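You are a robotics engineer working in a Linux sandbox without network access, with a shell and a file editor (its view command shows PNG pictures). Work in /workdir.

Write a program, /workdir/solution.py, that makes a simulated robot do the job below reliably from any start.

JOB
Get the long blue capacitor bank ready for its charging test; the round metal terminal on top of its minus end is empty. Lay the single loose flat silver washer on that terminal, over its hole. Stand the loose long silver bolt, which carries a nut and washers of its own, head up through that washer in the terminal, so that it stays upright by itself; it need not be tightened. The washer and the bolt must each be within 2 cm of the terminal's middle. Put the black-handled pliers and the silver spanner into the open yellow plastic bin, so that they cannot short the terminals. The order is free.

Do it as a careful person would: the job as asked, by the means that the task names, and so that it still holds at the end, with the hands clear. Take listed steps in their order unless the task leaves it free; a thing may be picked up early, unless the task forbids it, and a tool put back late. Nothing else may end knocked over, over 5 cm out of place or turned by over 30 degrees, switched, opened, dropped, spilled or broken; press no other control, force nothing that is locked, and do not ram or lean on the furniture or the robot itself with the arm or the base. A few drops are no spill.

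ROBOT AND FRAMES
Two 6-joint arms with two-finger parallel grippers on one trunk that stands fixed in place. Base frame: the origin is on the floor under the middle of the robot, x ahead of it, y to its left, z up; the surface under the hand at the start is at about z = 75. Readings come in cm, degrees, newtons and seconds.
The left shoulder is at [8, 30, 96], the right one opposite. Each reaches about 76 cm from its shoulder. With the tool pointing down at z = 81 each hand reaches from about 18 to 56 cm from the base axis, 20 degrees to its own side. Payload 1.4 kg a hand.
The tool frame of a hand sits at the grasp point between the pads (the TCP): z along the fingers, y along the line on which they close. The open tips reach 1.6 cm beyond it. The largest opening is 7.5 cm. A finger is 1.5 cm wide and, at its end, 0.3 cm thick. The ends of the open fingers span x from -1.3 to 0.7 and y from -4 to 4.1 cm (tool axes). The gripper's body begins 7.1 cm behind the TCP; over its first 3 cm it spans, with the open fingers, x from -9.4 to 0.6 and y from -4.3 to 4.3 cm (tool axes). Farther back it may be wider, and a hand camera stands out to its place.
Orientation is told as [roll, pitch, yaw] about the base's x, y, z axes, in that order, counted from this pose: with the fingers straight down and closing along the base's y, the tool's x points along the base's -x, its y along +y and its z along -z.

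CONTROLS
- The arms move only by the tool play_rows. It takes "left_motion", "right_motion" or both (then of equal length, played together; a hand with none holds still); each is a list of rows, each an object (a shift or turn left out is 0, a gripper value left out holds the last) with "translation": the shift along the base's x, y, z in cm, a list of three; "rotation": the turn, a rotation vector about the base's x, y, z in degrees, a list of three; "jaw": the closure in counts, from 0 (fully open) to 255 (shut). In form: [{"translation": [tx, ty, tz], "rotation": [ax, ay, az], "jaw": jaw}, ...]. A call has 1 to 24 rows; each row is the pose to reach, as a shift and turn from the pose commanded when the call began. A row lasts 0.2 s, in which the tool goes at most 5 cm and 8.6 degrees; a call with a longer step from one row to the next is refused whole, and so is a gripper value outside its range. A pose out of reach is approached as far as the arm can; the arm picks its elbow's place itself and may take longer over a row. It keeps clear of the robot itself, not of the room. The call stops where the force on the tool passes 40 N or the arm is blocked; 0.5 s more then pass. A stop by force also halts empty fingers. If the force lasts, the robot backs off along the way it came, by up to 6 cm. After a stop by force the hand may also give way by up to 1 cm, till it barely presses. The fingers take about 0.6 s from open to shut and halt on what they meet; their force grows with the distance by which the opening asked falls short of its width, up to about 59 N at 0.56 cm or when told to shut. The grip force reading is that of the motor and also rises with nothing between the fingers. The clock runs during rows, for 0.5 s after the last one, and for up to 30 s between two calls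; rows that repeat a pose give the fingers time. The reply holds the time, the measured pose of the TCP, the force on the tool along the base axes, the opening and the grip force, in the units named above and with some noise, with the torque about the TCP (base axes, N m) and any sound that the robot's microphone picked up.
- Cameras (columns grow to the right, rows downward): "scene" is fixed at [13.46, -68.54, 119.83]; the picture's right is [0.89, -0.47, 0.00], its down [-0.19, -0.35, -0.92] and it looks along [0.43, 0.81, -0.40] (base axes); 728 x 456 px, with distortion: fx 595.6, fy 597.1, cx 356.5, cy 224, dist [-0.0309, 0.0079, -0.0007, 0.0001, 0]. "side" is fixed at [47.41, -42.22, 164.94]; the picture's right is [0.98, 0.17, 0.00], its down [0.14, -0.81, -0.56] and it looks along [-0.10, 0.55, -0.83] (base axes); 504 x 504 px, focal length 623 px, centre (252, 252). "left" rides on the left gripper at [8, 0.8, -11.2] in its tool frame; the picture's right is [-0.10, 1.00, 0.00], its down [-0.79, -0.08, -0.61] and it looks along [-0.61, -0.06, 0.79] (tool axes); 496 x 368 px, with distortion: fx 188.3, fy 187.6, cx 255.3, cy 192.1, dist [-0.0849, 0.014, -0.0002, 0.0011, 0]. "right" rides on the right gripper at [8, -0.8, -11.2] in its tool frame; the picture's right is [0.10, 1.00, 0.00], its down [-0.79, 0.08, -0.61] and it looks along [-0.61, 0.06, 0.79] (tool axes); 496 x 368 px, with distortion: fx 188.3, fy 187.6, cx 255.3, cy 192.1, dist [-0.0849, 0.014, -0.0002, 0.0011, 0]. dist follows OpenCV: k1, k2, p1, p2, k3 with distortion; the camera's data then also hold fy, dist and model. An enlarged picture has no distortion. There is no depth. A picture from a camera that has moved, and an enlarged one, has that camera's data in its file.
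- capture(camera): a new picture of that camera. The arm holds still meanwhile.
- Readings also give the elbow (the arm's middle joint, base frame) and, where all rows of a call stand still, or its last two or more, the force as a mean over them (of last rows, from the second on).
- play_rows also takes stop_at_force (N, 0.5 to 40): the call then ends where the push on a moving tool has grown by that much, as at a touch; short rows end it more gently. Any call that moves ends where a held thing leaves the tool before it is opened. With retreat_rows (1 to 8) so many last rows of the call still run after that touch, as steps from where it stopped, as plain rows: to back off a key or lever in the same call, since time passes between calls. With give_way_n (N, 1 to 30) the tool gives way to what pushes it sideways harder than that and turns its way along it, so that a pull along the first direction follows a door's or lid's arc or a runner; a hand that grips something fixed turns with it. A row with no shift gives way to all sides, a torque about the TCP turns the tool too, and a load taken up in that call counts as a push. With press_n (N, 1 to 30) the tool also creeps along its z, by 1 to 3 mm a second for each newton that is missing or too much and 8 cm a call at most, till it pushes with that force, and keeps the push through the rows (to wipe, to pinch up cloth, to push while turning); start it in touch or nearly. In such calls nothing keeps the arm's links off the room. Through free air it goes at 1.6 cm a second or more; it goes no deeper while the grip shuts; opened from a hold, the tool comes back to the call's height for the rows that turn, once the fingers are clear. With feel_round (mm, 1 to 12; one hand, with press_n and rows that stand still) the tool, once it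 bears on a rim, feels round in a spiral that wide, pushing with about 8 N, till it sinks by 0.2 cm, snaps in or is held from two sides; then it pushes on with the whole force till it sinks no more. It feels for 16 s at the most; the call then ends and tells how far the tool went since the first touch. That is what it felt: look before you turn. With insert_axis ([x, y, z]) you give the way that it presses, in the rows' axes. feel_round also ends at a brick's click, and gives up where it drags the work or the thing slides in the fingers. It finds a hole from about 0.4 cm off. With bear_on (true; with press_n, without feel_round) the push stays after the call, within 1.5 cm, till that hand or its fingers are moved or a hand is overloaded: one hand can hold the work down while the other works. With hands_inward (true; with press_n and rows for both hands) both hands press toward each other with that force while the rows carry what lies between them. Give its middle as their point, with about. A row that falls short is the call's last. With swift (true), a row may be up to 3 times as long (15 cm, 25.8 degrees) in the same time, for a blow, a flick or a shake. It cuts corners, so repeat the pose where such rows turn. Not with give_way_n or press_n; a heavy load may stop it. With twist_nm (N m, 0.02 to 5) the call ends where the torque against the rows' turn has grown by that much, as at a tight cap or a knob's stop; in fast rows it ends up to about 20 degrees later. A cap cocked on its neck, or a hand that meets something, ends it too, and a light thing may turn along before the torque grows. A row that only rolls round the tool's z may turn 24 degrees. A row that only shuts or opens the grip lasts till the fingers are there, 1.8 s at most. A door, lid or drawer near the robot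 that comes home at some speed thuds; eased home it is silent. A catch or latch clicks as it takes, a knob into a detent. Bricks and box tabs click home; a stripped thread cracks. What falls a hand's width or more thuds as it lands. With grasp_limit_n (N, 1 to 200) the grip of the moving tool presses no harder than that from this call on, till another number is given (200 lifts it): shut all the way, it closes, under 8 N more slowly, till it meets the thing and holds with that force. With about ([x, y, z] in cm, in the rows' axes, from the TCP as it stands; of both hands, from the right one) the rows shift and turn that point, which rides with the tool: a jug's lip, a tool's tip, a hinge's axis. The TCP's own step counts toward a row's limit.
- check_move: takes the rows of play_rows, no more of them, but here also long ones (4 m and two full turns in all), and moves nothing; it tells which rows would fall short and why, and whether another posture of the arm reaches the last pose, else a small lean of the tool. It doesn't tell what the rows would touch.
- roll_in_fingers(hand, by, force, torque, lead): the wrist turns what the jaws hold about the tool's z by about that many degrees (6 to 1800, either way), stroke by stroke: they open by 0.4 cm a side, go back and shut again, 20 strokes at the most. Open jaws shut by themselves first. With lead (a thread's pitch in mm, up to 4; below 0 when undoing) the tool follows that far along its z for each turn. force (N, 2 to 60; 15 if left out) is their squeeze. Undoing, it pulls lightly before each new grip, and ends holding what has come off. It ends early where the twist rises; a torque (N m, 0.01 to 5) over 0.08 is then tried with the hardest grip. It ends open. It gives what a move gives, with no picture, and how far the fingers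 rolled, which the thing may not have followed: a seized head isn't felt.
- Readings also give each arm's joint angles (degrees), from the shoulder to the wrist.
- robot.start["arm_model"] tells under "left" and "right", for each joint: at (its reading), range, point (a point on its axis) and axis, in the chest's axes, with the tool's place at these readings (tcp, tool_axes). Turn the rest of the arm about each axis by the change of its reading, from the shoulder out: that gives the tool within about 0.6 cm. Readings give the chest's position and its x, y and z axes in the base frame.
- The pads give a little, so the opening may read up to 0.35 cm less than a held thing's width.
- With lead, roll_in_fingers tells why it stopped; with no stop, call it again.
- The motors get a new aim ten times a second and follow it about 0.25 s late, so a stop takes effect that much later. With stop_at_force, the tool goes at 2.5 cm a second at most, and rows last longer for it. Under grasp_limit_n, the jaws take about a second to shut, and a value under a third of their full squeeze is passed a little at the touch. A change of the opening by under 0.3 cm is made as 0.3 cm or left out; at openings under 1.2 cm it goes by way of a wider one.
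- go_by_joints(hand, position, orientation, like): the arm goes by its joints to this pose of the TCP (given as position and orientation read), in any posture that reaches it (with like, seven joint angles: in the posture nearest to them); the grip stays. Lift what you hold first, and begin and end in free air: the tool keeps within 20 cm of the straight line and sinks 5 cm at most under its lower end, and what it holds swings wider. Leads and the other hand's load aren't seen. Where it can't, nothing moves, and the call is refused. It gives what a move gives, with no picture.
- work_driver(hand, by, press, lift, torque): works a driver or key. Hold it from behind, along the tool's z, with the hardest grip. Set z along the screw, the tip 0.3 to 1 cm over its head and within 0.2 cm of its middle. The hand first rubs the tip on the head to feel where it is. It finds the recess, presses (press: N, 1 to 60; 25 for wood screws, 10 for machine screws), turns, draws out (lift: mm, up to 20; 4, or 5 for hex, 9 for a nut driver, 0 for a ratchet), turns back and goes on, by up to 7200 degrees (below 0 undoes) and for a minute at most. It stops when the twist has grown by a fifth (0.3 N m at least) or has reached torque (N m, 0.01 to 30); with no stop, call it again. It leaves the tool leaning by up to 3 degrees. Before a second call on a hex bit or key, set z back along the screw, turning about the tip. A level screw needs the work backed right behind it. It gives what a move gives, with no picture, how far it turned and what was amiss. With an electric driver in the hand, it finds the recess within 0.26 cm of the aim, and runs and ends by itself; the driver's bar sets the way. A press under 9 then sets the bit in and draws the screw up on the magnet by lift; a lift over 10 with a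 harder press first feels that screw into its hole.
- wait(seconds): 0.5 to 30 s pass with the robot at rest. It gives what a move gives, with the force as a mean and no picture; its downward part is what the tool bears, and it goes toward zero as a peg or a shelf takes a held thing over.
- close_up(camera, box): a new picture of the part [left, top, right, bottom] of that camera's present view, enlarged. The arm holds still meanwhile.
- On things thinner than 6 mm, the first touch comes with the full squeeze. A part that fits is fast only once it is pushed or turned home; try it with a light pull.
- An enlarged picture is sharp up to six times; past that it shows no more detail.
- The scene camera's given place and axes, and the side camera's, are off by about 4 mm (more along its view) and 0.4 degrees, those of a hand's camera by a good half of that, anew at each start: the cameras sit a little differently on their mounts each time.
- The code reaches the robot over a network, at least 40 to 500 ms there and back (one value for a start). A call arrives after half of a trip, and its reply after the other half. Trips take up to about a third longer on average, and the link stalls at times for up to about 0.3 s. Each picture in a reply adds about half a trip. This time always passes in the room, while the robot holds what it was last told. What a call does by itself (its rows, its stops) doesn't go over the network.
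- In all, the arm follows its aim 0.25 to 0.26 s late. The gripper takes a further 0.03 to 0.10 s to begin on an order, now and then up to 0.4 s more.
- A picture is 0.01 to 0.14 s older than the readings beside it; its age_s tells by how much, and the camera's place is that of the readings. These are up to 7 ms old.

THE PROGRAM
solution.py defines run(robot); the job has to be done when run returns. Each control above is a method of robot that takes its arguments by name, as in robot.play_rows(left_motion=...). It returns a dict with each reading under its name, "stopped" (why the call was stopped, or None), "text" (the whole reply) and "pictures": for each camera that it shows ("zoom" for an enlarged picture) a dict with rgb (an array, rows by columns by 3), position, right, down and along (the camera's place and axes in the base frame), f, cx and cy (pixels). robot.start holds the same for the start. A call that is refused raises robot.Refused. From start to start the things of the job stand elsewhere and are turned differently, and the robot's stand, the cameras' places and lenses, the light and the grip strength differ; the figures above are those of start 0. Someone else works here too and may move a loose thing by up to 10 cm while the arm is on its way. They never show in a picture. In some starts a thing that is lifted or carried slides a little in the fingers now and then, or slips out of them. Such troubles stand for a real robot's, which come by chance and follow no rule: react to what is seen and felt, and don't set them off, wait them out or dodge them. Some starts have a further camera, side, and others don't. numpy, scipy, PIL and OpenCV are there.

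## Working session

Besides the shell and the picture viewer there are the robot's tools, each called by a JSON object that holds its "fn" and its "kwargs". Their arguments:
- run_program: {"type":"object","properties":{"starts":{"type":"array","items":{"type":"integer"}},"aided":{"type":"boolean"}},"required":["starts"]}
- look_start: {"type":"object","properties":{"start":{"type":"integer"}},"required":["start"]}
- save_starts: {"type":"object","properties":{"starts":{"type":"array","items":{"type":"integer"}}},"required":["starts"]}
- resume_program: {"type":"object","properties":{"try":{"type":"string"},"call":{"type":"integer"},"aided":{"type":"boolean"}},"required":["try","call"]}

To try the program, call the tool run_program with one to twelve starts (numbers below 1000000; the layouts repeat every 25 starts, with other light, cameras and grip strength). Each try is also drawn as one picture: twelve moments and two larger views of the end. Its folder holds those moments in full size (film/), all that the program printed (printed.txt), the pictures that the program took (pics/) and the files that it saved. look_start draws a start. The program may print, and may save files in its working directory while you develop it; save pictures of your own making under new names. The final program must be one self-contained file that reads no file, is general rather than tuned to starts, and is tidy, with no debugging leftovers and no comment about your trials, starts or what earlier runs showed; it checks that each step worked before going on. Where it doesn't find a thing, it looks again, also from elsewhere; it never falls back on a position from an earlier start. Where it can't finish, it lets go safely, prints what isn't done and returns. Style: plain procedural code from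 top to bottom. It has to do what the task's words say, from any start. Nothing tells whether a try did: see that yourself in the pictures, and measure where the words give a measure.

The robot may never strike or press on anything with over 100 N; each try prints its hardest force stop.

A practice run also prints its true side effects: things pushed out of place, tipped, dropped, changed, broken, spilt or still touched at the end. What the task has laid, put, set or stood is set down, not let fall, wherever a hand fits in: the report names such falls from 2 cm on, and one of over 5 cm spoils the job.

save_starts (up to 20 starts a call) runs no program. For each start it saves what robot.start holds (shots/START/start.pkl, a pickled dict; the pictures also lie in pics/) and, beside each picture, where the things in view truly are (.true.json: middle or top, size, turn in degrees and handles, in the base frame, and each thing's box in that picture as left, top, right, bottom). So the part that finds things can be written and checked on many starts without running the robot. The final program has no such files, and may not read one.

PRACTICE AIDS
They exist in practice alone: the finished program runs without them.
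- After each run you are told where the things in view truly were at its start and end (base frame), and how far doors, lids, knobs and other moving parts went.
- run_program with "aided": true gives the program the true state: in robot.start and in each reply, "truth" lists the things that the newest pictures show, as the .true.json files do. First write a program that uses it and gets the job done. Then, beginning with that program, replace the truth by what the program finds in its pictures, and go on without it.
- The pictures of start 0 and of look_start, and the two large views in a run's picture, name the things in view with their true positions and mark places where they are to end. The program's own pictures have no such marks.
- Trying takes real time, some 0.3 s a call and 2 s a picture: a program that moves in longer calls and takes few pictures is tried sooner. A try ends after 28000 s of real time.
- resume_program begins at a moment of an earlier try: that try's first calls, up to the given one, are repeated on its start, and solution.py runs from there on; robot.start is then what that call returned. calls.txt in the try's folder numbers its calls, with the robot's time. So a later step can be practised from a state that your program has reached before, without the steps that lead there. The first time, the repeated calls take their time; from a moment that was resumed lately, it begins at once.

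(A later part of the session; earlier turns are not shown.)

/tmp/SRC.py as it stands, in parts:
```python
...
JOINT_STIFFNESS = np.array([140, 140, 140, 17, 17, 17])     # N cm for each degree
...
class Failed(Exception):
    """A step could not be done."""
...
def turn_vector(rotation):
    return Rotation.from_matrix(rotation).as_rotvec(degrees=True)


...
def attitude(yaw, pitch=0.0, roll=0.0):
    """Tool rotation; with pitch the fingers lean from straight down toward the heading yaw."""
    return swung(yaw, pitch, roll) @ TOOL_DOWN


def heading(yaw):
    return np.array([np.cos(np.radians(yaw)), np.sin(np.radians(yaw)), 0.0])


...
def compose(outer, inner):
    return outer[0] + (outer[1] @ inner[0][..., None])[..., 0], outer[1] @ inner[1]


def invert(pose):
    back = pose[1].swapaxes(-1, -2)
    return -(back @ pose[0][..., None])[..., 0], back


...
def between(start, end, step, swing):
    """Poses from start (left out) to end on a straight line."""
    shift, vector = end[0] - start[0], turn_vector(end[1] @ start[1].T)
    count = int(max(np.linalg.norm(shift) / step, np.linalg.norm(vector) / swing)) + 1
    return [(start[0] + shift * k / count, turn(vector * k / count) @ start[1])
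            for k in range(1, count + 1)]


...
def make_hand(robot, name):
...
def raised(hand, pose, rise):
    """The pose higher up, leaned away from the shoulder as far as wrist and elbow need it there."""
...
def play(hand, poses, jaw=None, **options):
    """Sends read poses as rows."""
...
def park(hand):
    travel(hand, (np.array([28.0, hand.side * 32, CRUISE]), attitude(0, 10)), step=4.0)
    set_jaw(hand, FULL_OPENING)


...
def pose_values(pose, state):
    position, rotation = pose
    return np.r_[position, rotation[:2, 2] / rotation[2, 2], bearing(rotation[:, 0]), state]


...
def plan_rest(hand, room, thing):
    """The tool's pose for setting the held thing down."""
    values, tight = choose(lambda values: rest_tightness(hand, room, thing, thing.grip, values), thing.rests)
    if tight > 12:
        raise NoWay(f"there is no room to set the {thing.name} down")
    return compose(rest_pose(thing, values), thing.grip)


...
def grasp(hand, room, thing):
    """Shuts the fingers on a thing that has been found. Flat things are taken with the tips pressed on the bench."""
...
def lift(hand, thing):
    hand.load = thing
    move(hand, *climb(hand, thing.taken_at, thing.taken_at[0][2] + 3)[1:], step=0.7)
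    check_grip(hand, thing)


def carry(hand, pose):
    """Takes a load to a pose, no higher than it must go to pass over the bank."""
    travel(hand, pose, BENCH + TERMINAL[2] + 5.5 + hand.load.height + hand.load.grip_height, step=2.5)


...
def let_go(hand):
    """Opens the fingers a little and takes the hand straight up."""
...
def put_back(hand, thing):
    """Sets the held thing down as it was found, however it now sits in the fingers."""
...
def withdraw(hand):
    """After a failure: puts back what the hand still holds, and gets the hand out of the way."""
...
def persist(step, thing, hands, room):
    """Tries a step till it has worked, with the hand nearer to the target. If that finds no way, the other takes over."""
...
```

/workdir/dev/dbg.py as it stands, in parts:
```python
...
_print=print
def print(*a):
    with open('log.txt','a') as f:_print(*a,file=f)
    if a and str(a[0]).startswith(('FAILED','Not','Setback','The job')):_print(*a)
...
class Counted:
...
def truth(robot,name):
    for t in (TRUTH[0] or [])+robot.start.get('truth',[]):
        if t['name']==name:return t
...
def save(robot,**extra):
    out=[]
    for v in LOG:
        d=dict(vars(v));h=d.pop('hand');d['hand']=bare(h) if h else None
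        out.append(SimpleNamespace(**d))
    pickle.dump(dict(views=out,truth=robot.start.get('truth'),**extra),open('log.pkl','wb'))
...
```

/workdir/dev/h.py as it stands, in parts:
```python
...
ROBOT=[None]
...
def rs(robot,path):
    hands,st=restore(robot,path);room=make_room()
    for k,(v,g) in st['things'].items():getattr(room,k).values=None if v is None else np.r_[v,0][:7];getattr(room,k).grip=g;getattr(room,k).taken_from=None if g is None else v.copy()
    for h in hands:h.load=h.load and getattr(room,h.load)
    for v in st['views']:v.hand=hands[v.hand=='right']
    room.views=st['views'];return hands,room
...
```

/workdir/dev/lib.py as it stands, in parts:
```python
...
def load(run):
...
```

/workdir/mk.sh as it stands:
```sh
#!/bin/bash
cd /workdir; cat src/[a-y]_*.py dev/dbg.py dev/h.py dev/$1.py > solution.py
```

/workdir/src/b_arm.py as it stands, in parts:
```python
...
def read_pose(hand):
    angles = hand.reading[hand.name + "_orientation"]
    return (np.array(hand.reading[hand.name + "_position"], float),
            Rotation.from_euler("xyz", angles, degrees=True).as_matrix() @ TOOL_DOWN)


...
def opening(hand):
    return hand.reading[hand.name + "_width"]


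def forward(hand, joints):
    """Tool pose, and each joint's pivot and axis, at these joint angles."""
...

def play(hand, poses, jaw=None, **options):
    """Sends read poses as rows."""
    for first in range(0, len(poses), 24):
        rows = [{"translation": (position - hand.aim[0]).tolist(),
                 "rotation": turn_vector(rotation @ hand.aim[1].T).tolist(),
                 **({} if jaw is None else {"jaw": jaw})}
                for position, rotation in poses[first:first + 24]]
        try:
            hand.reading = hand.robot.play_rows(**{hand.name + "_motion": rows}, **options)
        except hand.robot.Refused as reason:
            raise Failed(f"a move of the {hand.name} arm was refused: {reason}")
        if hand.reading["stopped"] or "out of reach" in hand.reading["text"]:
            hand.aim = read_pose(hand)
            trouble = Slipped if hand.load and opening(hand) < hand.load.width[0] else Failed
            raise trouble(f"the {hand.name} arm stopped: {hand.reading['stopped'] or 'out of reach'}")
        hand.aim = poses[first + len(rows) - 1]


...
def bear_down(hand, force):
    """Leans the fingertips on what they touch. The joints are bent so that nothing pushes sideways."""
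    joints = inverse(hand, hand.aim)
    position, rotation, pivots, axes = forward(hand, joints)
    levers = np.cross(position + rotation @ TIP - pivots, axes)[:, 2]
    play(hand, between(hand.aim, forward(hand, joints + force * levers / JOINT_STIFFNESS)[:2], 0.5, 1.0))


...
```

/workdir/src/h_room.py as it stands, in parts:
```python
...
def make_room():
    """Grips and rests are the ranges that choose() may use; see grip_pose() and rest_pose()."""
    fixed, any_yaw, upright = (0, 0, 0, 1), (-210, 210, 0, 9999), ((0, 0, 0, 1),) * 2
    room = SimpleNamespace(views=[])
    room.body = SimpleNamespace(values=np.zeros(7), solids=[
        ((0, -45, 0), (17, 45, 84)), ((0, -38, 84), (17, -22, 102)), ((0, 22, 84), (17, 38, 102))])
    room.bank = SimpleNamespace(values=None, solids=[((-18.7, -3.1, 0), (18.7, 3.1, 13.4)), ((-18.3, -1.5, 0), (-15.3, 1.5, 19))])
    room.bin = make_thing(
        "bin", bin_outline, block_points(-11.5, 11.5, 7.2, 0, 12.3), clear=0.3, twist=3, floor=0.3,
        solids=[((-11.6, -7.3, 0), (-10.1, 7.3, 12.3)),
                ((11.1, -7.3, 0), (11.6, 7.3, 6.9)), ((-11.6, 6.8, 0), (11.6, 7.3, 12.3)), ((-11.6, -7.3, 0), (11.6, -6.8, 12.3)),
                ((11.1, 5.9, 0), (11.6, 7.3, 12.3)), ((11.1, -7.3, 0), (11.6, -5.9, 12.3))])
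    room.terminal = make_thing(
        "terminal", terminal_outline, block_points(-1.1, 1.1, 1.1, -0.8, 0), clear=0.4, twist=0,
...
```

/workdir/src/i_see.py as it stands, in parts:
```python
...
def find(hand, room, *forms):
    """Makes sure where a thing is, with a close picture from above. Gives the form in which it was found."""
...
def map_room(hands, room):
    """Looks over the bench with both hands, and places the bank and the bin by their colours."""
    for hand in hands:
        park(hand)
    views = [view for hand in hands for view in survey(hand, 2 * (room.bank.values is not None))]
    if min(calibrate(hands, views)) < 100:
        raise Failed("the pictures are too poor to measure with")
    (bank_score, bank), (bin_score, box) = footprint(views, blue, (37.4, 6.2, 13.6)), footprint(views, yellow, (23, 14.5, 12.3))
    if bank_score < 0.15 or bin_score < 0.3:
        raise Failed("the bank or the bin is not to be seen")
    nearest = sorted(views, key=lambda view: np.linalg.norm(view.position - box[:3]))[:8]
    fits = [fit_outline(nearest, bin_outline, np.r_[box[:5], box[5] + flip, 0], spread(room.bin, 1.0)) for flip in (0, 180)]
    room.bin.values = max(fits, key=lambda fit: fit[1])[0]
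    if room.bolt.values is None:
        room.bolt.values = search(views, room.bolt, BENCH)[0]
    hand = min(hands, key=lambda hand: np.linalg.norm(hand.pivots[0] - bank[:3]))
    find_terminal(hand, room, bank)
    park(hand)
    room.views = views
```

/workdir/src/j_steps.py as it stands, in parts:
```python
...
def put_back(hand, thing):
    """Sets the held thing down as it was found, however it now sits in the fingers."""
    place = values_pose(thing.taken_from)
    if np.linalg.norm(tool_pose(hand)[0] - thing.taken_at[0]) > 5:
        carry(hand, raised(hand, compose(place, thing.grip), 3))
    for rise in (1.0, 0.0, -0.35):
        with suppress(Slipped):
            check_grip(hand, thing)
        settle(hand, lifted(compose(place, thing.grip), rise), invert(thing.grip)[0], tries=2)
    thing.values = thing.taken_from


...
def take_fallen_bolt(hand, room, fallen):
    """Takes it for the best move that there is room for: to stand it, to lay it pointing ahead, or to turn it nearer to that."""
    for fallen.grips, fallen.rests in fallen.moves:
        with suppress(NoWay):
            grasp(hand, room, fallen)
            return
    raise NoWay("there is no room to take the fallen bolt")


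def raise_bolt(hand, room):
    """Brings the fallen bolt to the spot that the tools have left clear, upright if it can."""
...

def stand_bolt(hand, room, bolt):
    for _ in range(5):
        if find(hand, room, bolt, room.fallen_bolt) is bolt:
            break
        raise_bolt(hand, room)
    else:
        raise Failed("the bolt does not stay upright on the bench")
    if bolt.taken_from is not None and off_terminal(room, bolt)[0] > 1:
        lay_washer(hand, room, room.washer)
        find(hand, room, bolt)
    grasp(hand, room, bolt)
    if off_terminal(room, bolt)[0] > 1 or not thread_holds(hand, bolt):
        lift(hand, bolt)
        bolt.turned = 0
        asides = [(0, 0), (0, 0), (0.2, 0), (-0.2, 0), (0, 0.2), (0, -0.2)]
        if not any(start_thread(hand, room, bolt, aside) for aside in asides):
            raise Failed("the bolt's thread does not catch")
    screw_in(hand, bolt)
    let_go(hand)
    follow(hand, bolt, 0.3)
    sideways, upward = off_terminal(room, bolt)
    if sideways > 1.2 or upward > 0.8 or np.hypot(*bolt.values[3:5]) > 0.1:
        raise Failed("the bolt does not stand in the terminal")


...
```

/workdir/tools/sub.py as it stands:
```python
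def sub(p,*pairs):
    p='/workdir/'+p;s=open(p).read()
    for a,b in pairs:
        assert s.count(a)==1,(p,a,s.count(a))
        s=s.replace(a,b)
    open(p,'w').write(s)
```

{"fn": "resume_program", "kwargs": {"try": "037_start21", "call": 274, "aided": true}}

```text
start 21: the program ran to its end; ended at 1351 s after 623 calls; force stops 1, the hardest at 46 N; side effects: none; picture: runs/043_start21/film.png
truly, at the start (base frame, cm): washer middle [48.0, 5.0, 75.1], turned -90.0 degrees; supercapacitor bank middle [38.5, 29.9, 82.1], turned -82.0 degrees; minus terminal bolt middle [29.0, 20.0, 78.4], turned -90.0 degrees; pliers middle [33.8, 5.1, 75.6], turned 81.0 degrees; parts bin middle [48.0, -17.0, 81.2], turned -90.0 degrees; spanner middle [29.6, -16.2, 75.4], turned 89.0 degrees; marker pen middle [42.0, -39.0, 75.9], turned 7.0 degrees; minus terminal nut middle [29.0, 20.0, 76.5], turned to 90.0 degrees (shut 0.0, open 12470.0); minus terminal washer middle [29.0, 20.0, 75.8], slid to -0.02 (shut 0.0, open 4.3); plus terminal washer middle [36.3, 45.6, 89.4], slid to -0.0 (shut 0.0, open 2.7); plus spring washer middle [36.3, 45.6, 89.6], slid to 0.03 (shut 0.0, open 2.8); plus terminal nut middle [36.3, 45.6, 90.0], turned to 90.0 degrees (shut 0.0, open 7862.0); plus terminal bolt middle [36.3, 45.6, 91.1], turned -82.0 degrees; glass fuse middle [52.0, -28.5, 75.3], turned -65.0 degrees; pen middle [40.0, -46.0, 75.5], turned -6.0 degrees; ceramic fuse middle [56.0, -29.7, 75.3], turned -105.0 degrees
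truly, at the end (base frame, cm): washer middle [40.9, 13.3, 89.4], turned -107.0 degrees; supercapacitor bank middle [38.5, 29.9, 82.1], turned -82.0 degrees; minus terminal bolt middle [40.9, 13.3, 92.5], turned -108.0 degrees; pliers middle [47.8, -17.0, 76.5], turned 1.0 degrees; parts bin middle [48.0, -17.0, 81.2], turned -90.0 degrees; spanner middle [47.6, -19.6, 75.8], turned -4.0 degrees; plus terminal bolt middle [36.3, 45.6, 91.1], turned -82.0 degrees; plus terminal nut middle [36.3, 45.6, 90.0], turned to 90.0 degrees (shut 0.0, open 7862.0); plus terminal washer middle [36.3, 45.6, 89.4], slid to -0.0 (shut 0.0, open 2.7); minus terminal nut middle [40.9, 13.3, 90.6], turned to 87.6 degrees (shut 0.0, open 12470.0); minus spring washer middle [40.9, 13.3, 90.1], slid to 0.03 (shut 0.0, open 4.4); minus terminal washer middle [40.9, 13.3, 89.9], slid to -0.02 (shut 0.0, open 4.3); marker pen middle [42.0, -39.0, 75.9], turned 7.0 degrees; pen middle [40.0, -46.0, 75.5], turned -6.0 degrees; adapter plus wire middle [46.4, 39.0, 75.4]; adapter minus wire middle [48.0, 31.6, 75.2]
truly, parts that move: minus terminal nut turns from 0 (shut) to 12470 (open) degrees: 90 at the start, 87.6 to 90 on the way, 87.6 at the end; minus terminal washer slides from 0 (shut) to 43 (open) mm: -0.2 at the start, -0.2 to 0 on the way, -0.2 at the end; plus terminal washer slides from 0 (shut) to 27 (open) mm: -0 at the start, -0 to -0 on the way, -0 at the end; plus spring washer slides from 0 (shut) to 28 (open) mm: 0.3 at the start, 0.3 to 0.3 on the way, 0.3 at the end; plus terminal nut turns from 0 (shut) to 7862 (open) degrees: 90 at the start, 90 to 90 on the way, 90 at the end; minus spring washer slides from 0 (shut) to 44 (open) mm: 0.3 at the start, 0.3 to 0.3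 on the way, 0.3 at the end; black alligator clip lever turns from 0 (shut) to 38 (open) degrees: -0 at the start, -0 to -0 on the way, -0 at the end; pliers handle turns from 0 (shut) to 34 (open) degrees: 0.1 at the start, 0.1 to 0.1 on the way, 0.1 at the end
Setback with the bolt: the left arm stopped: stopped in row 2 (left hand): the held thing left the tool; the commanded pose is now the measured one.
Setback with the bolt: the left arm stopped: out of reach.
Setback with the bolt: the left arm stopped: stopped in row 3 (left hand): the force on the tool passed its limit at 46 N (the readings are from after the stop); the commanded pose is now the measured one.
The job True
```

```bash
cd /workdir; grep -v settle runs/043_start21/log.txt | cut -c1-200
```

```text
  247 bolt MISS 0.11 [27.4  19.42 74.76 -0.01  0.01  0.    0.  ] d [-1.43 -0.58 -0.24  0.  ] w 1.61 tip [26.97 20.73 99.35] [32.4, 16.7, 76.1] -139.0 95
  250 bolt MISS 0.24 [40.43 13.3  89.14 -0.02 -0.03  0.    0.  ] d [-0.39 -0.12 -0.35  0.  ] w 1.61 tip [ 39.34  14.23 100.38] [32.4, 16.7, 76.1] -139.0 95
  259 bolt MISS 0.10 [38.09 14.09 74.92 -0.    0.07  0.    0.  ] d [-0.25 -0.58 -0.08  0.  ] w 1.61 tip [28.66 16.86 99.3 ] [32.4, 16.7, 76.1] -139.0 95
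  262 fallen bolt ok   0.44 [ 32.33  16.61  75.57   0.     0.   136.82   0.  ] d [ 0.16  0.27 -0.55  4.82] w 1.61 tip [30.43 17.21 99.33] [32.4, 16.7, 76.1] -139.0 95
  plan [  -2.6    0.    45.     0.     0.     5.4    0.     0.  -128.7  -95.2    0. ] 3617.9
  plan [  0.2 162.7  45.    7.9  -3.8   4.3  -1.2   0.  135.2   0.    0. ] 1.6
  266 fallen bolt ok   0.39 [ 32.27  16.86  76.33   0.     0.   137.64   0.  ] d [-0.06  0.25  0.76  0.81] w 4.0 tip [32.43 16.58 80.61] [32.4, 16.7, 76.1] -139.0 95
  271 fallen bolt ok   0.43 [ 32.35  16.71  76.32   0.     0.   135.81   0.  ] d [ 0.08 -0.14 -0.01 -1.83] w 4.0 tip [32.16 16.94 77.84] [32.4, 16.7, 76.1] -139.0 95
  275 fallen bolt ok   0.52 [ 32.36  16.64  76.33   0.     0.   135.84   0.  ] d [ 0.01 -0.08  0.01  0.03] w 4.0 tip [32.24 16.84 76.04] [32.4, 16.7, 76.1] -139.0 95
   call 281 play_rows stopped: stopped in row 2 (left hand): the held thing left the tool; the commanded pose is now the measured one
Setback with the bolt: the left arm stopped: stopped in row 2 (left hand): the held thing left the tool; the commanded pose is now the measured one.
matches [746, 861]
  376 bolt MISS 0.08 [44.33 55.01 74.71  0.03  0.02  0.    0.  ] d [-0.67  0.84 -0.29  0.  ] w 7.5 tip [38.98 40.68 98.93] [31.8, 16.8, 76.1] -139.0 95
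  379 fallen bolt ok   0.47 [ 31.89  16.39  75.62   0.     0.   136.68   0.  ] d [-0.47 -0.25 -0.71  0.84] w 7.5 tip [30.45 17.89 99.13] [31.8, 16.8, 76.1] -139.0 95
  plan [  -2.6    0.    45.     0.     0.     5.4    0.1    0.  -129.1  -95.2    0. ] 3617.9
  plan [  -0.1 -138.6   42.8    8.    -4.6    4.7   -2.1    0.   125.6    0.     0. ] 1.2
  383 fallen bolt ok   0.39 [ 31.75  16.83  76.39   0.     0.   137.55   0.  ] d [-0.13  0.44  0.77  0.87] w 4.0 tip [31.77 16.45 80.26] [31.8, 16.8, 76.1] -139.0 95
  388 fallen bolt ok   0.40 [ 31.73  16.69  76.46   0.     0.   136.17   0.  ] d [-0.02 -0.13  0.07 -1.38] w 4.0 tip [31.58 16.91 77.69] [31.8, 16.8, 76.1] -139.0 95
  397 fallen bolt ok   0.51 [ 31.77  16.78  76.5    0.     0.   137.49   0.  ] d [0.04 0.09 0.03 1.32] w 4.0 tip [31.57 16.73 75.99] [31.8, 16.8, 76.1] -139.0 95
Setback with the bolt: the left arm stopped: out of reach.
matches [673, 788]
  503 bolt MISS 0.12 [39.81 32.39 75.   -0.01  0.03  0.    0.  ] d [-0.52 -1.94  0.    0.  ] w 7.44 tip [35.78 35.27 97.38] [31.2, 16.3, 76.1] -161.0 95
  506 fallen bolt ok   0.47 [ 31.28  16.09  75.72   0.     0.   139.7    0.  ] d [-0.49 -0.69 -0.78  2.22] w 7.44 tip [28.14 19.15 97.34] [31.2, 16.3, 76.1] -161.0 95
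  plan [  -2.6    0.    45.     0.     0.     5.4    0.1    0.  -129.1  -95.2    0. ] 3617.9
  plan [ -0.4 176.2  38.1   7.8  -7.4   5.9  -2.2   0.  107.7   0.    0. ] 1.8
  510 fallen bolt ok   0.41 [ 31.21  16.4   76.3    0.     0.   140.57   0.  ] d [-0.07  0.31  0.58  0.87] w 3.94 tip [29.57 17.33 78.66] [31.2, 16.3, 76.1] -161.0 95
  515 fallen bolt ok   0.39 [ 31.2   16.54  76.44   0.     0.   140.91   0.  ] d [-0.02  0.14  0.14  0.33] w 3.94 tip [29.21 17.77 75.82] [31.2, 16.3, 76.1] -161.0 95
   call 516 play_rows stopped: stopped in row 3 (left hand): the force on the tool passed its limit at 46 N (the readings are from after the stop); the commanded pose is now the measured one
Setback with the bolt: the left arm stopped: stopped in row 3 (left hand): the force on the tool passed its limit at 46 N (the readings are from after the stop); the commanded pose is now the measured
matches [796, 912]
  612 bolt MISS 0.07 [45.01 54.59 75.33 -0.    0.01  0.    0.  ] d [0.17 0.25 0.33 0.  ] w 7.44 tip [31.84 48.81 99.41] [31.2, 16.3, 76.1] -161.0 95
  615 fallen bolt ok   0.49 [ 31.32  16.03  75.67   0.     0.   139.92   0.  ] d [ 0.13 -0.51 -0.77 -0.99] w 7.44 tip [29.57 17.47 99.03] [31.2, 16.3, 76.1] -161.0 95
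  plan [  -2.6    0.    45.     0.     0.     5.4    0.1    0.  -129.1  -95.2    0. ] 3617.9
  plan [ -0.4 155.2  38.    8.   -7.4   6.   -2.2   0.  107.6   0.    0. ] 1.9
  619 fallen bolt ok   0.41 [ 31.27  16.3   76.29   0.     0.   140.     0.  ] d [-0.05  0.27  0.61  0.08] w 3.94 tip [31.84 15.75 80.32] [31.2, 16.3, 76.1] -161.0 95
  624 fallen bolt ok   0.41 [ 31.32  16.32  76.37   0.     0.   140.08   0.  ] d [0.06 0.02 0.08 0.08] w 3.94 tip [31.69 16.   77.65] [31.2, 16.3, 76.1] -161.0 95
  628 fallen bolt ok   0.35 [ 31.29  16.37  76.41   0.     0.   139.54   0.  ] d [-0.04  0.06  0.04 -0.55] w 3.94 tip [31.71 16.04 75.91] [31.2, 16.3, 76.1] -161.0 95
  639 fallen bolt held 0.12 0.60 [ 30.16  15.29  76.27  -0.04  -0.04 133.88   0.  ] w 0.68 in [-0.04 -0.05  0.45] [30.2, 15.2, 76.1] 95
  643 fallen bolt held 0.58 0.56 [ 31.31  16.3   78.24  -0.07  -0.09 135.69   0.  ] w 0.62 in [0.48 0.   1.18] [31.3, 16.3, 78.1] 95
  plan [ 5.7 -2.6  0.  43.3  0.   0. ] 1.7
  648 fallen bolt held 0.64 0.54 [39.85  2.47 79.29 -0.    0.   42.9   0.  ] w 0.62 in [0.47 0.08 1.25] [40.0, 2.7, 79.2] 96
  654 fallen bolt held 0.59 0.63 [39.56  2.72 77.09  0.09 -0.09 41.78  0.  ] w 0.62 in [ 0.47 -0.03  1.19] [39.7, 2.8, 76.9] 96
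  660 fallen bolt held 0.64 0.53 [39.63  2.56 76.28  0.01 -0.01 44.06  0.  ] w 0.62 in [ 0.48 -0.02  1.16] [39.6, 2.5, 76.1] 96
  669 fallen bolt ok   0.43 [39.72  2.21 75.7  -0.   -0.   46.63  0.  ] d [ 0.18 -0.28 -0.42  3.36] w 2.2 tip [36.23  5.44 98.76] [39.7, 2.5, 76.1] -35.0 96
  plan [  -2.6    0.    44.6    0.     0.     5.4    0.     0.  -129.3  -95.2    0. ] 2.2
  674 fallen bolt ok   0.38 [39.48  2.61 76.23 -0.   -0.   47.25  0.  ] d [-0.23  0.4   0.53  0.62] w 4.0 tip [38.12 -0.01 80.86] [39.7, 2.5, 76.1] -35.0 96
  679 fallen bolt ok   0.37 [39.5   2.56 76.25 -0.   -0.   47.06  0.  ] d [ 0.02 -0.04  0.02 -0.2 ] w 4.0 tip [37.59  0.76 77.26] [39.7, 2.5, 76.1] -35.0 96
  682 fallen bolt ok   0.38 [39.38  2.48 76.23 -0.   -0.   47.02  0.  ] d [-0.12 -0.09 -0.02 -0.04] w 4.0 tip [37.76  0.52 75.81] [39.7, 2.5, 76.1] -35.0 96
  691 fallen bolt held 0.38 0.16 [39.64  2.88 75.97 -0.02 -0.   43.59  0.  ] w 1.61 in [-2.58 -0.11  3.15] [39.6, 2.6, 76.1] 96
  695 fallen bolt held 0.30 0.11 [40.2   3.59 78.33 -0.01 -0.02 45.41  0.  ] w 1.61 in [-3.04 -0.08  3.72] [39.5, 2.6, 78.3] 96
  plan [   5.4    0.1    0.  -128.6  -95.2    0. ] 1.2
  700 bolt held 0.46 0.45 [  39.4     5.18   77.7     0.01   -0.   -128.79    0.  ] w 1.61 in [-6.24 -0.4   6.27] [39.1, 4.7, 82.7] 2
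  706 bolt held 0.48 0.49 [  39.32    5.31   75.7     0.01    0.   -128.59    0.  ] w 1.61 in [-6.27 -0.4   6.28] [39.0, 4.9, 80.7] 2
  712 bolt held 0.50 0.50 [  39.29    5.3    74.6     0.01    0.01 -128.58    0.  ] w 1.61 in [-6.34 -0.39  6.3 ] [39.0, 5.0, 79.6] 2
  721 bolt ok   0.66 [  39.02    5.25   74.87    0.01    0.   -128.6     0.  ] d [-0.34 -0.11 -0.13  0.  ] w 3.19 tip [29.29 12.71 99.04] [39.1, 5.1, 78.4] 84.0 0
  724 washer ok   0.64 [41.1  13.4  89.49  0.    0.01  0.    0.  ] d [ 0.25  0.01 -0.26  0.  ] w 3.19 tip [39.2  14.12 99.3 ] [40.9, 13.3, 89.4] -107.0 0
  726 seat 0.64 0.64 [41.11 13.39 89.48] [-0.03  0.05] [40.9, 13.3, 89.4]
  729 bolt ok   0.66 [  38.93    5.07   74.81    0.01    0.   -128.6     0.  ] d [-0.09 -0.19 -0.06  0.  ] w 3.19 tip [29.57 12.89 99.13] [39.1, 5.1, 78.4] 84.0 0
  plan [  0.   75.6  10.    0.    0.    0.    0.    0.  -89.4   0.    0. ] 2.1
  733 bolt ok   0.61 [  39.11    4.94   74.88    0.02    0.01 -128.6     0.  ] d [ 0.18 -0.12  0.06  0.  ] w 3.19 tip [39.05  5.44 85.37] [39.1, 5.1, 78.4] 84.0 0
  738 bolt ok   0.61 [  39.23    5.06   74.89    0.02    0.   -128.6     0.  ] d [0.11 0.11 0.02 0.  ] w 3.19 tip [39.05  5.36 81.64] [39.1, 5.1, 78.4] 84.0 0
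  748 bolt ok   0.57 [  39.26    5.01   74.84    0.02   -0.   -128.6     0.  ] d [ 0.04 -0.05 -0.06  0.  ] w 3.19 tip [39.21  5.24 79.93] [39.1, 5.1, 78.4] 84.0 0
  760 bolt held 0.60 0.60 [  39.24    5.03   74.94    0.02    0.01 -128.6     0.  ] w 1.61 in [ 0.98 -0.13  6.46] [39.2, 5.1, 78.4] 1
  765 bolt held 0.57 0.57 [  38.89    5.29   77.31    0.04    0.   -128.64    0.  ] w 1.61 in [ 0.98 -0.15  6.47] [38.9, 5.3, 80.7] 1
  plan [  0.    0.    0.  -91.7   0.    0. ] 2.0
  769 bolt held 0.56 0.56 [ 42.27  13.    90.94   0.02  -0.01 -92.19   0.  ] w 1.61 in [ 1.06 -0.13  6.42] [42.0, 12.8, 94.3] 1
  771 seat 0.46 0.36 [41.16 13.48 89.61] [-0.03  0.07] [40.9, 13.3, 89.4]
  plan [  0.    0.    0.  -91.1   0.    0. ] 1.5
  782 bolt held 0.57 0.57 [ 40.96  13.51  89.33   0.02   0.   -91.03   0.  ] w 1.61 in [ 1.25 -0.19  6.29] [40.9, 13.3, 92.7] 0
  788 bolt held 0.48 0.48 [  41.03   13.29   89.27    0.02    0.01 -150.26    0.  ] w 1.61 in [ 1.08 -0.19  6.32] [40.9, 13.3, 92.6] 0
HOLDS True [ 0.16 -0.08 -0.03] [ 0.03 -0.27 -0.09]
  861 bolt ok   0.57 [  41.     13.29   89.23    0.01    0.01 -150.26    0.  ] d [-0.03  0.   -0.04  0.  ] w 3.22 tip [41.06 13.69 99.3 ] [40.9, 13.3, 92.5] -108.0 0
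The job True
```

View /workdir/runs/043_start21/film.png

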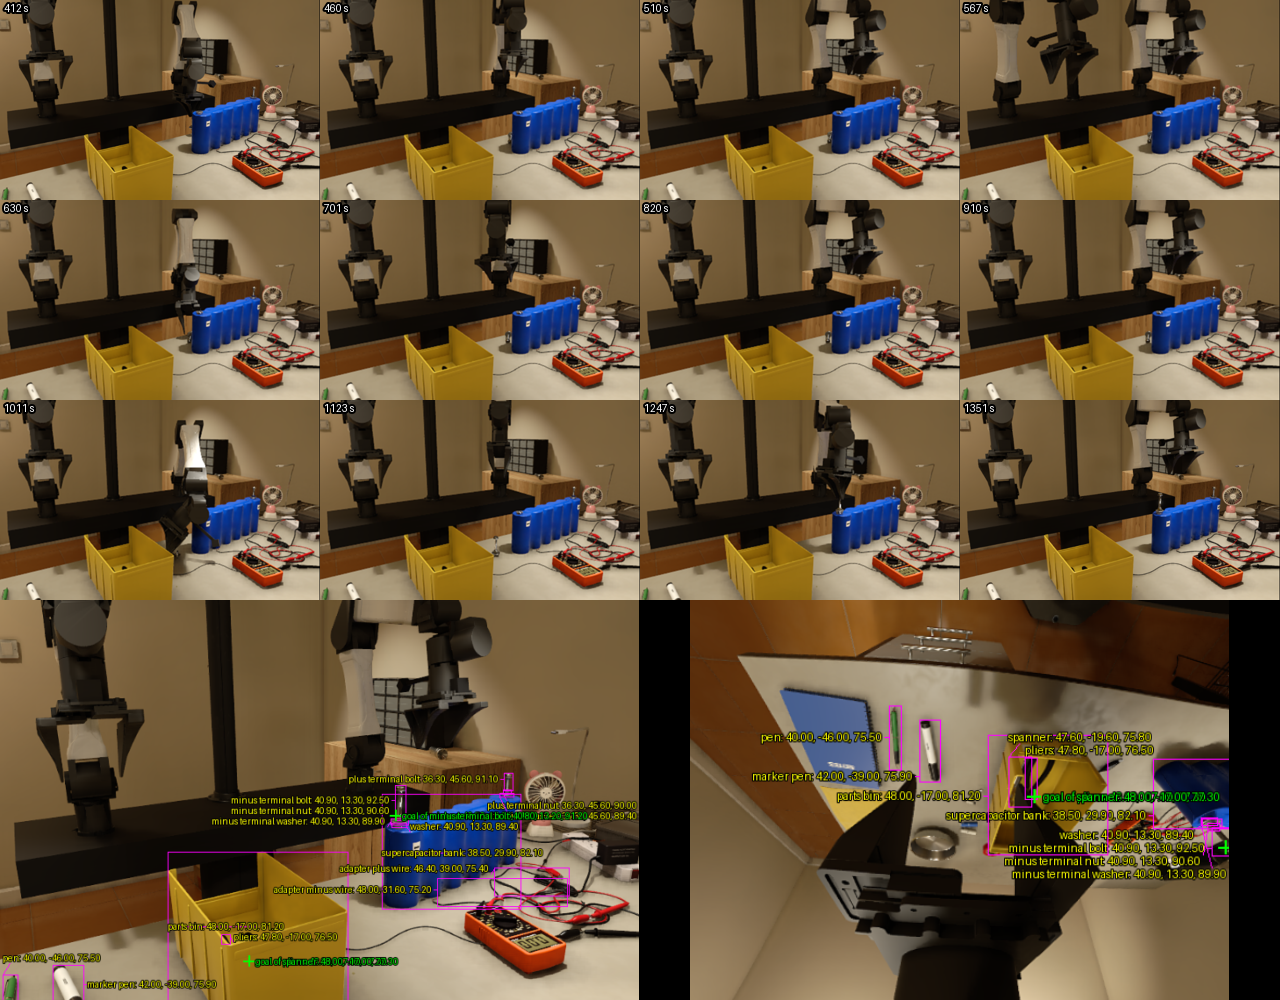

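```bash
cd /workdir; cat > dev/k4.py <<'E'
def go(robot):
    h=make_hand(robot,'right')
    def short(t):return ' | '.join(l for l in t.split('\n') if not l.startswith(('left_','chest','right_ft','right_wr','right_el','right_gr','right_wi','right_mean')))
    def rows(poses):return [{"translation": (p - h.aim[0]).tolist(),"rotation": turn_vector(r @ h.aim[1].T).tolist()} for p,r in poses]
    r=attitude(0,45)
    play(h,between(h.aim,(np.array([36,-26,88.]),r),3,7));play(h,between(h.aim,(np.array([36,-26,79.]),r),3,7))
    _print('A',short(h.reading['text']))
    h.reading=robot.play_rows(right_motion=rows(between(h.aim,(np.array([28,-26,79.]),r),1,7)+between((np.array([28,-26,79.]),r),(np.array([36,-26,82.]),r),1,7)))
    _print('B',h.reading['stopped'],short(h.reading['text']))
    h.reading=robot.play_rows(right_motion=[{"translation":[2,0,0]},{"translation":[4,0,0]},{"translation":[4,0,0]}])
    _print('C',short(h.reading['text']))
    h.reading=robot.play_rows(right_motion=[{"translation":[-k,0,0]} for k in range(1,9)])
    _print('D',short(h.reading['text']))
    for k in range(2):
      try:
        h.reading=robot.go_by_joints(hand='right',position=h.reading['right_position'],orientation=h.reading['right_orientation'],like=h.reading['right_joint angles'])
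        _print('E',short(h.reading['text']))
      except robot.Refused as e:_print('refused',e)
      h.reading=robot.play_rows(right_motion=[{"translation":[2,0,0]},{"translation":[4,0,0]},{"translation":[4,0,0]}])
      _print('F',short(h.reading['text']))
E
./mk.sh k4
```

```text
(no output)
```

{"fn": "run_program", "kwargs": {"starts": [21], "aided": true}}

```text
start 21: the program ran to its end; ended at 12 s after 9 calls; force stops 0; side effects: none; picture: runs/044_start21/film.png
truly, at the start (base frame, cm): washer middle [48.0, 5.0, 75.1], turned -90.0 degrees; supercapacitor bank middle [38.5, 29.9, 82.1], turned -82.0 degrees; minus terminal bolt middle [29.0, 20.0, 78.4], turned -90.0 degrees; pliers middle [33.8, 5.1, 75.6], turned 81.0 degrees; parts bin middle [48.0, -17.0, 81.2], turned -90.0 degrees; spanner middle [29.6, -16.2, 75.4], turned 89.0 degrees; marker pen middle [42.0, -39.0, 75.9], turned 7.0 degrees; minus terminal nut middle [29.0, 20.0, 76.5], turned to 90.0 degrees (shut 0.0, open 12470.0); minus terminal washer middle [29.0, 20.0, 75.8], slid to -0.02 (shut 0.0, open 4.3); plus terminal washer middle [36.3, 45.6, 89.4], slid to -0.0 (shut 0.0, open 2.7); plus spring washer middle [36.3, 45.6, 89.6], slid to 0.03 (shut 0.0, open 2.8); plus terminal nut middle [36.3, 45.6, 90.0], turned to 90.0 degrees (shut 0.0, open 7862.0); plus terminal bolt middle [36.3, 45.6, 91.1], turned -82.0 degrees; glass fuse middle [52.0, -28.5, 75.3], turned -65.0 degrees; pen middle [40.0, -46.0, 75.5], turned -6.0 degrees; ceramic fuse middle [56.0, -29.7, 75.3], turned -105.0 degrees
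truly, at the end (base frame, cm): washer middle [48.0, 5.0, 75.1], turned -90.0 degrees; supercapacitor bank middle [38.5, 29.9, 82.1], turned -82.0 degrees; minus terminal bolt middle [29.0, 20.0, 78.4], turned -90.0 degrees; pliers middle [33.8, 5.1, 75.6], turned 81.0 degrees; parts bin middle [49.2, -14.1, 81.3], turned -99.0 degrees; spanner middle [29.6, -16.2, 75.4], turned 89.0 degrees; glass fuse middle [52.0, -28.5, 75.3], turned -65.0 degrees; marker pen middle [42.0, -39.0, 75.9], turned 7.0 degrees; minus terminal nut middle [29.0, 20.0, 76.5], turned to 90.0 degrees (shut 0.0, open 12470.0); minus terminal washer middle [29.0, 20.0, 75.8], slid to -0.02 (shut 0.0, open 4.3); plus terminal washer middle [36.3, 45.6, 89.4], slid to -0.0 (shut 0.0, open 2.7); plus spring washer middle [36.3, 45.6, 89.6], slid to 0.03 (shut 0.0, open 2.8); plus terminal nut middle [36.3, 45.6, 90.0], turned to 90.0 degrees (shut 0.0, open 7862.0); ceramic fuse middle [56.0, -29.7, 75.3], turned -105.0 degrees; plus terminal bolt middle [36.3, 45.6, 91.1], turned -82.0 degrees; pen middle [40.0, -46.0, 75.5], turned -6.0 degrees
truly, parts that move: minus terminal nut turns from 0 (shut) to 12470 (open) degrees: 90 at the start, 90 to 90 on the way, 90 at the end; minus terminal washer slides from 0 (shut) to 43 (open) mm: -0.2 at the start, -0.2 to -0.2 on the way, -0.2 at the end; plus terminal washer slides from 0 (shut) to 27 (open) mm: -0 at the start, -0 to -0 on the way, -0 at the end; plus spring washer slides from 0 (shut) to 28 (open) mm: 0.3 at the start, 0.3 to 0.3 on the way, 0.3 at the end; plus terminal nut turns from 0 (shut) to 7862 (open) degrees: 90 at the start, 90 to 90 on the way, 90 at the end
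A t: 3.5 | right_position: [36.71, -26.1, 79.78] | right_orientation: [0.3, -46.8, -0.9] | right_joint angles: [10.4, 7.7, 0.0, 160.0, -34.1, 97.9, 7.7] | right joints allow a turn about the tool's z of: [110.0, -130.0]
B None t: 5.2 | right_position: [32.45, -26.01, 78.93] | right_orientation: [0.1, -44.7, 0.0] | right_joint angles: [12.5, 2.8, 0.0, 167.9, -34.7, 98.6, 9.0] | right hand out of reach, approached as far as the arm can: row 5 (row 5: the arm would meet the robot's body; short by 0.8 cm and 0.0 degrees) | right joints allow a turn about the tool's z of: [70.0, -120.0]
C t: 6.4 | right_position: [36.24, -25.99, 79.01] | right_orientation: [0.2, -45.3, -0.4] | right_joint angles: [10.6, 9.3, 0.0, 160.1, -34.2, 97.5, 7.8] | right joints allow a turn about the tool's z of: [110.0, -130.0]
D t: 8.1 | right_position: [32.44, -26.03, 78.82] | right_orientation: [0.1, -44.5, 0.0] | right_joint angles: [12.5, 3.1, 0.0, 167.9, -34.8, 98.6, 9.0] | right hand out of reach, approached as far as the arm can: row 5 (row 5: the arm would meet the robot's body; short by 1.0 cm and 0.0 degrees) | right joints allow a turn about the tool's z of: [70.0, -120.0]
E t: 8.9 | right_position: [32.42, -26.05, 78.81] | right_orientation: [0.1, -44.5, 0.0] | right_joint angles: [12.4, 3.1, 0.0, 167.9, -34.9, 98.6, 8.9]
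F t: 10.2 | right_position: [36.4, -26.09, 78.94] | right_orientation: [0.2, -45.0, -0.3] | right_joint angles: [10.2, 9.6, 0.0, 159.5, -33.7, 97.2, 7.4] | right joints allow a turn about the tool's z of: [110.0, -130.0]
E t: 11.1 | right_position: [36.39, -26.07, 78.94] | right_orientation: [0.1, -45.0, -0.2] | right_joint angles: [10.2, 9.6, 0.0, 159.5, -33.7, 97.3, 7.5]
F t: 12.3 | right_position: [40.31, -26.17, 79.0] | right_orientation: [0.1, -45.3, -0.6] | right_joint angles: [8.7, 15.4, 0.0, 150.9, -31.2, 96.4, 6.5] | right joints allow a turn about the tool's z of: [110.0, -130.0]
```

```bash
cd /workdir; python3 - <<'E'
exec(open('tools/sub.py').read())
sub('src/b_arm.py',
('''def play(hand, poses, jaw=None, **options):
''','''def hold_here(hand):
    """Makes the pose that the arm has got to its aim."""
    hand.aim, name = read_pose(hand), hand.name
    with suppress(hand.robot.Refused):
        hand.reading = hand.robot.go_by_joints(
            hand=name, position=hand.reading[name + "_position"], orientation=hand.reading[name + "_orientation"],
            like=hand.reading[name + "_joint angles"])


def play(hand, poses, jaw=None, **options):
'''),
('''        if hand.reading["stopped"] or "out of reach" in hand.reading["text"]:
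            hand.aim = read_pose(hand)
            trouble = Slipped if hand.load and opening(hand) < hand.load.width[0] else Failed
            raise trouble(f"the {hand.name} arm stopped: {hand.reading['stopped'] or 'out of reach'}")
''','''        reason = hand.reading["stopped"]
        if reason:
            hand.aim = read_pose(hand)
            raise (Slipped if "left the tool" in reason else Failed)(reason)
        if "out of reach" in hand.reading["text"]:
            hold_here(hand)
            raise Failed(f"the {hand.name} arm fell short of a pose")
'''),
('''    play(hand, between(hand.aim, forward(hand, joints + force * levers / JOINT_STIFFNESS)[:2], 0.5, 1.0))
''','''    with suppress(Slipped):
        play(hand, between(hand.aim, forward(hand, joints + force * levers / JOINT_STIFFNESS)[:2], 0.5, 1.0))
'''))
sub('src/h_room.py',("((0, -45, 0), (17, 45, 84))","((0, -45, 0), (18.5, 45, 84))"))
sub('src/i_see.py',("    if room.bolt.values is None:\n","    if room.bolt.values is None and room.fallen_bolt.values is None:\n"))
sub('src/j_steps.py',
('''def stand_bolt(hand, room, bolt):
    for _ in range(5):
        if find(hand, room, bolt, room.fallen_bolt) is bolt:
            break
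        raise_bolt(hand, room)
    else:
        raise Failed("the bolt does not stay upright on the bench")
''','''def find_upright(hand, room, bolt):
    """Finds the bolt, and stands it up on the bench if it has fallen over."""
    for _ in range(5):
        if find(hand, room, bolt, room.fallen_bolt) is bolt:
            return
        raise_bolt(hand, room)
    raise Failed("the bolt does not stay upright on the bench")


def stand_bolt(hand, room, bolt):
    find_upright(hand, room, bolt)
'''),
("to stand it, to lay it pointing ahead, or to turn it nearer to that","to stand it, or else to lay it pointing more nearly ahead"))
E
grep -h "checkpoint washer" runs/03[67]_*/log.txt | paste -sd' '; ls -d runs/03[67]_*; cat dev/g1.py; for r in runs/03[67]_*; do echo $r $(grep -m1 -E "washer ok" $r/log.txt | grep -oE "\[[0-9.]+, [0-9.]+, [0-9.]+\]"); done
```

```text
checkpoint washer call 241 checkpoint washer call 244 checkpoint washer call 239 checkpoint washer call 226 checkpoint washer call 343 checkpoint washer call 269 checkpoint washer call 245 checkpoint washer call 266 checkpoint washer call 240 checkpoint washer call 226 checkpoint washer call 341 checkpoint washer call 236
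runs/036_start11
runs/036_start14
runs/036_start15
runs/036_start16
runs/036_start18
runs/036_start9
runs/037_start19
runs/037_start20
runs/037_start21
runs/037_start22
runs/037_start23
runs/037_start24
_persist=persist
def persist(step,thing,hands,room):
    out=_persist(step,thing,hands,room);ck(thing.name,hands,room);return out
_map=map_room
def map_room(hands,room):
    _map(hands,room);print('bank',room.bank.values,'bin',room.bin.values)
    if not os.path.exists('mapped.pkl'):ck('mapped',hands,room)
def go(robot):
    hands, room = [make_hand(robot, name) for name in ("left", "right")], make_room()
    undone = []
    for tool in (room.spanner, room.pliers):
        if not persist(stow, tool, hands, room):
            undone.append(f"the {tool.name} into the bin")
    if not persist(lay_washer, room.washer, hands, room):
        undone += ["the washer onto the terminal", "the bolt into the terminal"]
    elif not persist(stand_bolt, room.bolt, hands, room):
        undone.append("the bolt into the terminal")
    print(f"Not done: {', '.join(undone)}." if undone else "The job is done.")
def run(robot):
    robot=Counted(robot);ROBOT[0]=robot
    try:go(robot)
    finally:save(robot)
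_well=well_between_pads
def well_between_pads(w):print('GRIP',invert(w.grip)[0]-TIP);return _well(w)
runs/036_start11 [53.0, 10.0, 75.1]
runs/036_start14 [53.0, 5.0, 75.1]
runs/036_start15 [53.0, 5.0, 75.1]
runs/036_start16 [48.0, 5.0, 75.1]
runs/036_start18 [53.0, 5.0, 75.1]
runs/036_start9 [48.0, 10.0, 75.1]
runs/037_start19 [48.0, 10.0, 75.1]
runs/037_start20 [58.0, 10.0, 75.1]
runs/037_start21 [48.0, 5.0, 75.1]
runs/037_start22 [48.0, 10.0, 75.1]
runs/037_start23 [53.0, 10.0, 75.1]
runs/037_start24 [48.0, 5.0, 75.1]
```

```bash
cd /workdir; cat > dev/k5.py <<'E'
RES=eval(open('/workdir/dev/res.txt').read())
def go(robot):
    CAP[0]=4000
    hands,room=rs(robot,RES['ck']);bolt=room.bolt;h=hands[0]
    W=np.array(RES['washer'],float)
    room.clear_spot.values=np.r_[W+(-14.2,.1),75,0,0,0,0];room.washer.taken_from=np.r_[W,75.25,0,0,0,0]
    bolt.taken_from=None
    find(h,room,bolt);home=bolt.values.copy()
    for a in RES['dirs']:
        print('The job: topple',a,CALLS[0])
        try:
            find(h,room,bolt)
            rests,target=bolt.rests,bolt.target
            bolt.target=SimpleNamespace(values=np.r_[home[:3],0,0,0,0],floor=0.);bolt.stroke=0
            try:
                grasp(h,room,bolt);lift(h,bolt)
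                pose=plan_rest(h,room,bolt)
            finally:bolt.target=target;bolt.stroke=60
            bolt.taken_from=pose_values(compose(pose,invert(bolt.grip)),0)
            carry(h,raised(h,pose,3));bolt.taken_at=pose
            bolt.taken_from[3:5]=0.2*heading(a)[:2];bolt.taken_from[2]+=.4
            put_back(h,bolt);let_go(h);bolt.values=home.copy();park(h)
        except Failed as e:
            print('FAILED topple',e);withdraw(h)
        robot.wait(seconds=3)
        ok=persist(find_upright,bolt,hands,room)
        t=truth(robot,'minus terminal bolt');print('The job: upright',ok,CALLS[0],t['centre'],t['tilt'])
        if not ok:return
    print('The job',persist(stand_bolt,room.bolt,hands,room))
def run(robot):
    robot=Counted(robot);ROBOT[0]=robot
    try:go(robot)
    finally:save(robot)
E
echo "dict(ck='/workdir/runs/037_start24/washer.pkl',washer=(48,5),dirs=[-90,-30,30,90,0])" > dev/res.txt; ./mk.sh k5
```

```text
(no output)
```

{"fn": "resume_program", "kwargs": {"try": "037_start24", "call": 236, "aided": true}}

```text
start 24: the program ran to its end; ended at 2884 s after 1712 calls; force stops 0; side effects: minus bolt tipped; picture: runs/045_start24/film.png
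truly, at the start (base frame, cm): washer middle [48.0, 5.0, 75.1], turned -90.0 degrees; supercapacitor bank middle [38.5, 29.9, 82.1], turned -82.0 degrees; minus terminal bolt middle [29.0, 20.0, 78.4], turned -90.0 degrees; pliers middle [33.8, 5.1, 75.6], turned 81.0 degrees; parts bin middle [48.3, -15.0, 81.2], turned -88.0 degrees; spanner middle [31.9, -17.4, 75.4], turned 99.0 degrees; marker pen middle [42.0, -39.0, 75.9], turned 7.0 degrees; minus terminal nut middle [29.0, 20.0, 76.5], turned to 90.0 degrees (shut 0.0, open 12470.0); plus terminal washer middle [36.3, 45.6, 89.4], slid to -0.0 (shut 0.0, open 2.7); plus spring washer middle [36.3, 45.6, 89.6], slid to 0.03 (shut 0.0, open 2.8); plus terminal nut middle [36.3, 45.6, 90.0], turned to 90.0 degrees (shut 0.0, open 7862.0); minus terminal washer middle [29.0, 20.0, 75.8], slid to -0.02 (shut 0.0, open 4.3); plus terminal bolt middle [36.3, 45.6, 91.1], turned -82.0 degrees; glass fuse middle [52.0, -28.5, 75.3], turned -65.0 degrees; pen middle [40.0, -46.0, 75.5], turned -6.0 degrees; ceramic fuse middle [56.0, -29.7, 75.3], turned -105.0 degrees
truly, at the end (base frame, cm): washer middle [40.9, 13.3, 89.4], turned -99.0 degrees; supercapacitor bank middle [38.5, 29.9, 82.1], turned -82.0 degrees; minus terminal bolt middle [30.1, 24.3, 76.1], turned 171.0 degrees; pliers middle [48.1, -15.1, 76.5], turned 5.0 degrees; parts bin middle [48.3, -15.0, 81.2], turned -88.0 degrees; spanner middle [48.2, -17.6, 75.8], turned -2.0 degrees; plus terminal bolt middle [36.3, 45.6, 91.1], turned -82.0 degrees; plus terminal nut middle [36.3, 45.6, 90.0], turned to 90.0 degrees (shut 0.0, open 7862.0); plus terminal washer middle [36.3, 45.6, 89.4], slid to -0.0 (shut 0.0, open 2.7); minus terminal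 nut middle [29.5, 22.5, 76.3], turned to 88.4 degrees (shut 0.0, open 12470.0); minus terminal washer middle [29.2, 21.9, 76.4], slid to 0.0 (shut 0.0, open 4.3); marker pen middle [42.0, -39.0, 75.9], turned 7.0 degrees; pen middle [40.0, -46.0, 75.5], turned -6.0 degrees; adapter plus wire middle [46.4, 39.0, 75.4]; adapter minus wire middle [48.0, 31.6, 75.2]; red clip lead middle [50.1, 39.0, 75.8]
truly, parts that move: minus terminal nut turns from 0 (shut) to 12470 (open) degrees: 90 at the start, 87.9 to 90 on the way, 88.4 at the end; plus terminal washer slides from 0 (shut) to 27 (open) mm: -0 at the start, -0 to -0 on the way, -0 at the end; plus spring washer slides from 0 (shut) to 28 (open) mm: 0.3 at the start, 0.3 to 0.3 on the way, 0.3 at the end; plus terminal nut turns from 0 (shut) to 7862 (open) degrees: 90 at the start, 90 to 90 on the way, 90 at the end; minus terminal washer slides from 0 (shut) to 43 (open) mm: -0.2 at the start, -0.2 to 0 on the way, 0 at the end; pliers handle turns from 0 (shut) to 34 (open) degrees: 5 at the start, -0 to 5 on the way, 0.1 at the end; black alligator clip lever turns from 0 (shut) to 38 (open) degrees: -0 at the start, -0 to -0 on the way, -0 at the end; multimeter range dial turns from 0 (shut) to 180 (open) degrees: 54 at the start, 54 to 54 on the way, 54 at the end
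The job: topple -90 240
The job: upright True 608 [39.2, 5.0, 78.4] 0
The job: topple -30 608
The job: upright True 794 [39.2, 5.2, 78.4] 0
The job: topple 30 794
Setback with the bolt: the left camera does not find the bolt.
Setback with the bolt: the right camera does not find the bolt.
Setback with the bolt: the left camera does not find the bolt.
Setback with the bolt: the right camera does not find the bolt.
The job: upright False 1948 [30.1, 24.3, 76.1] 95
```

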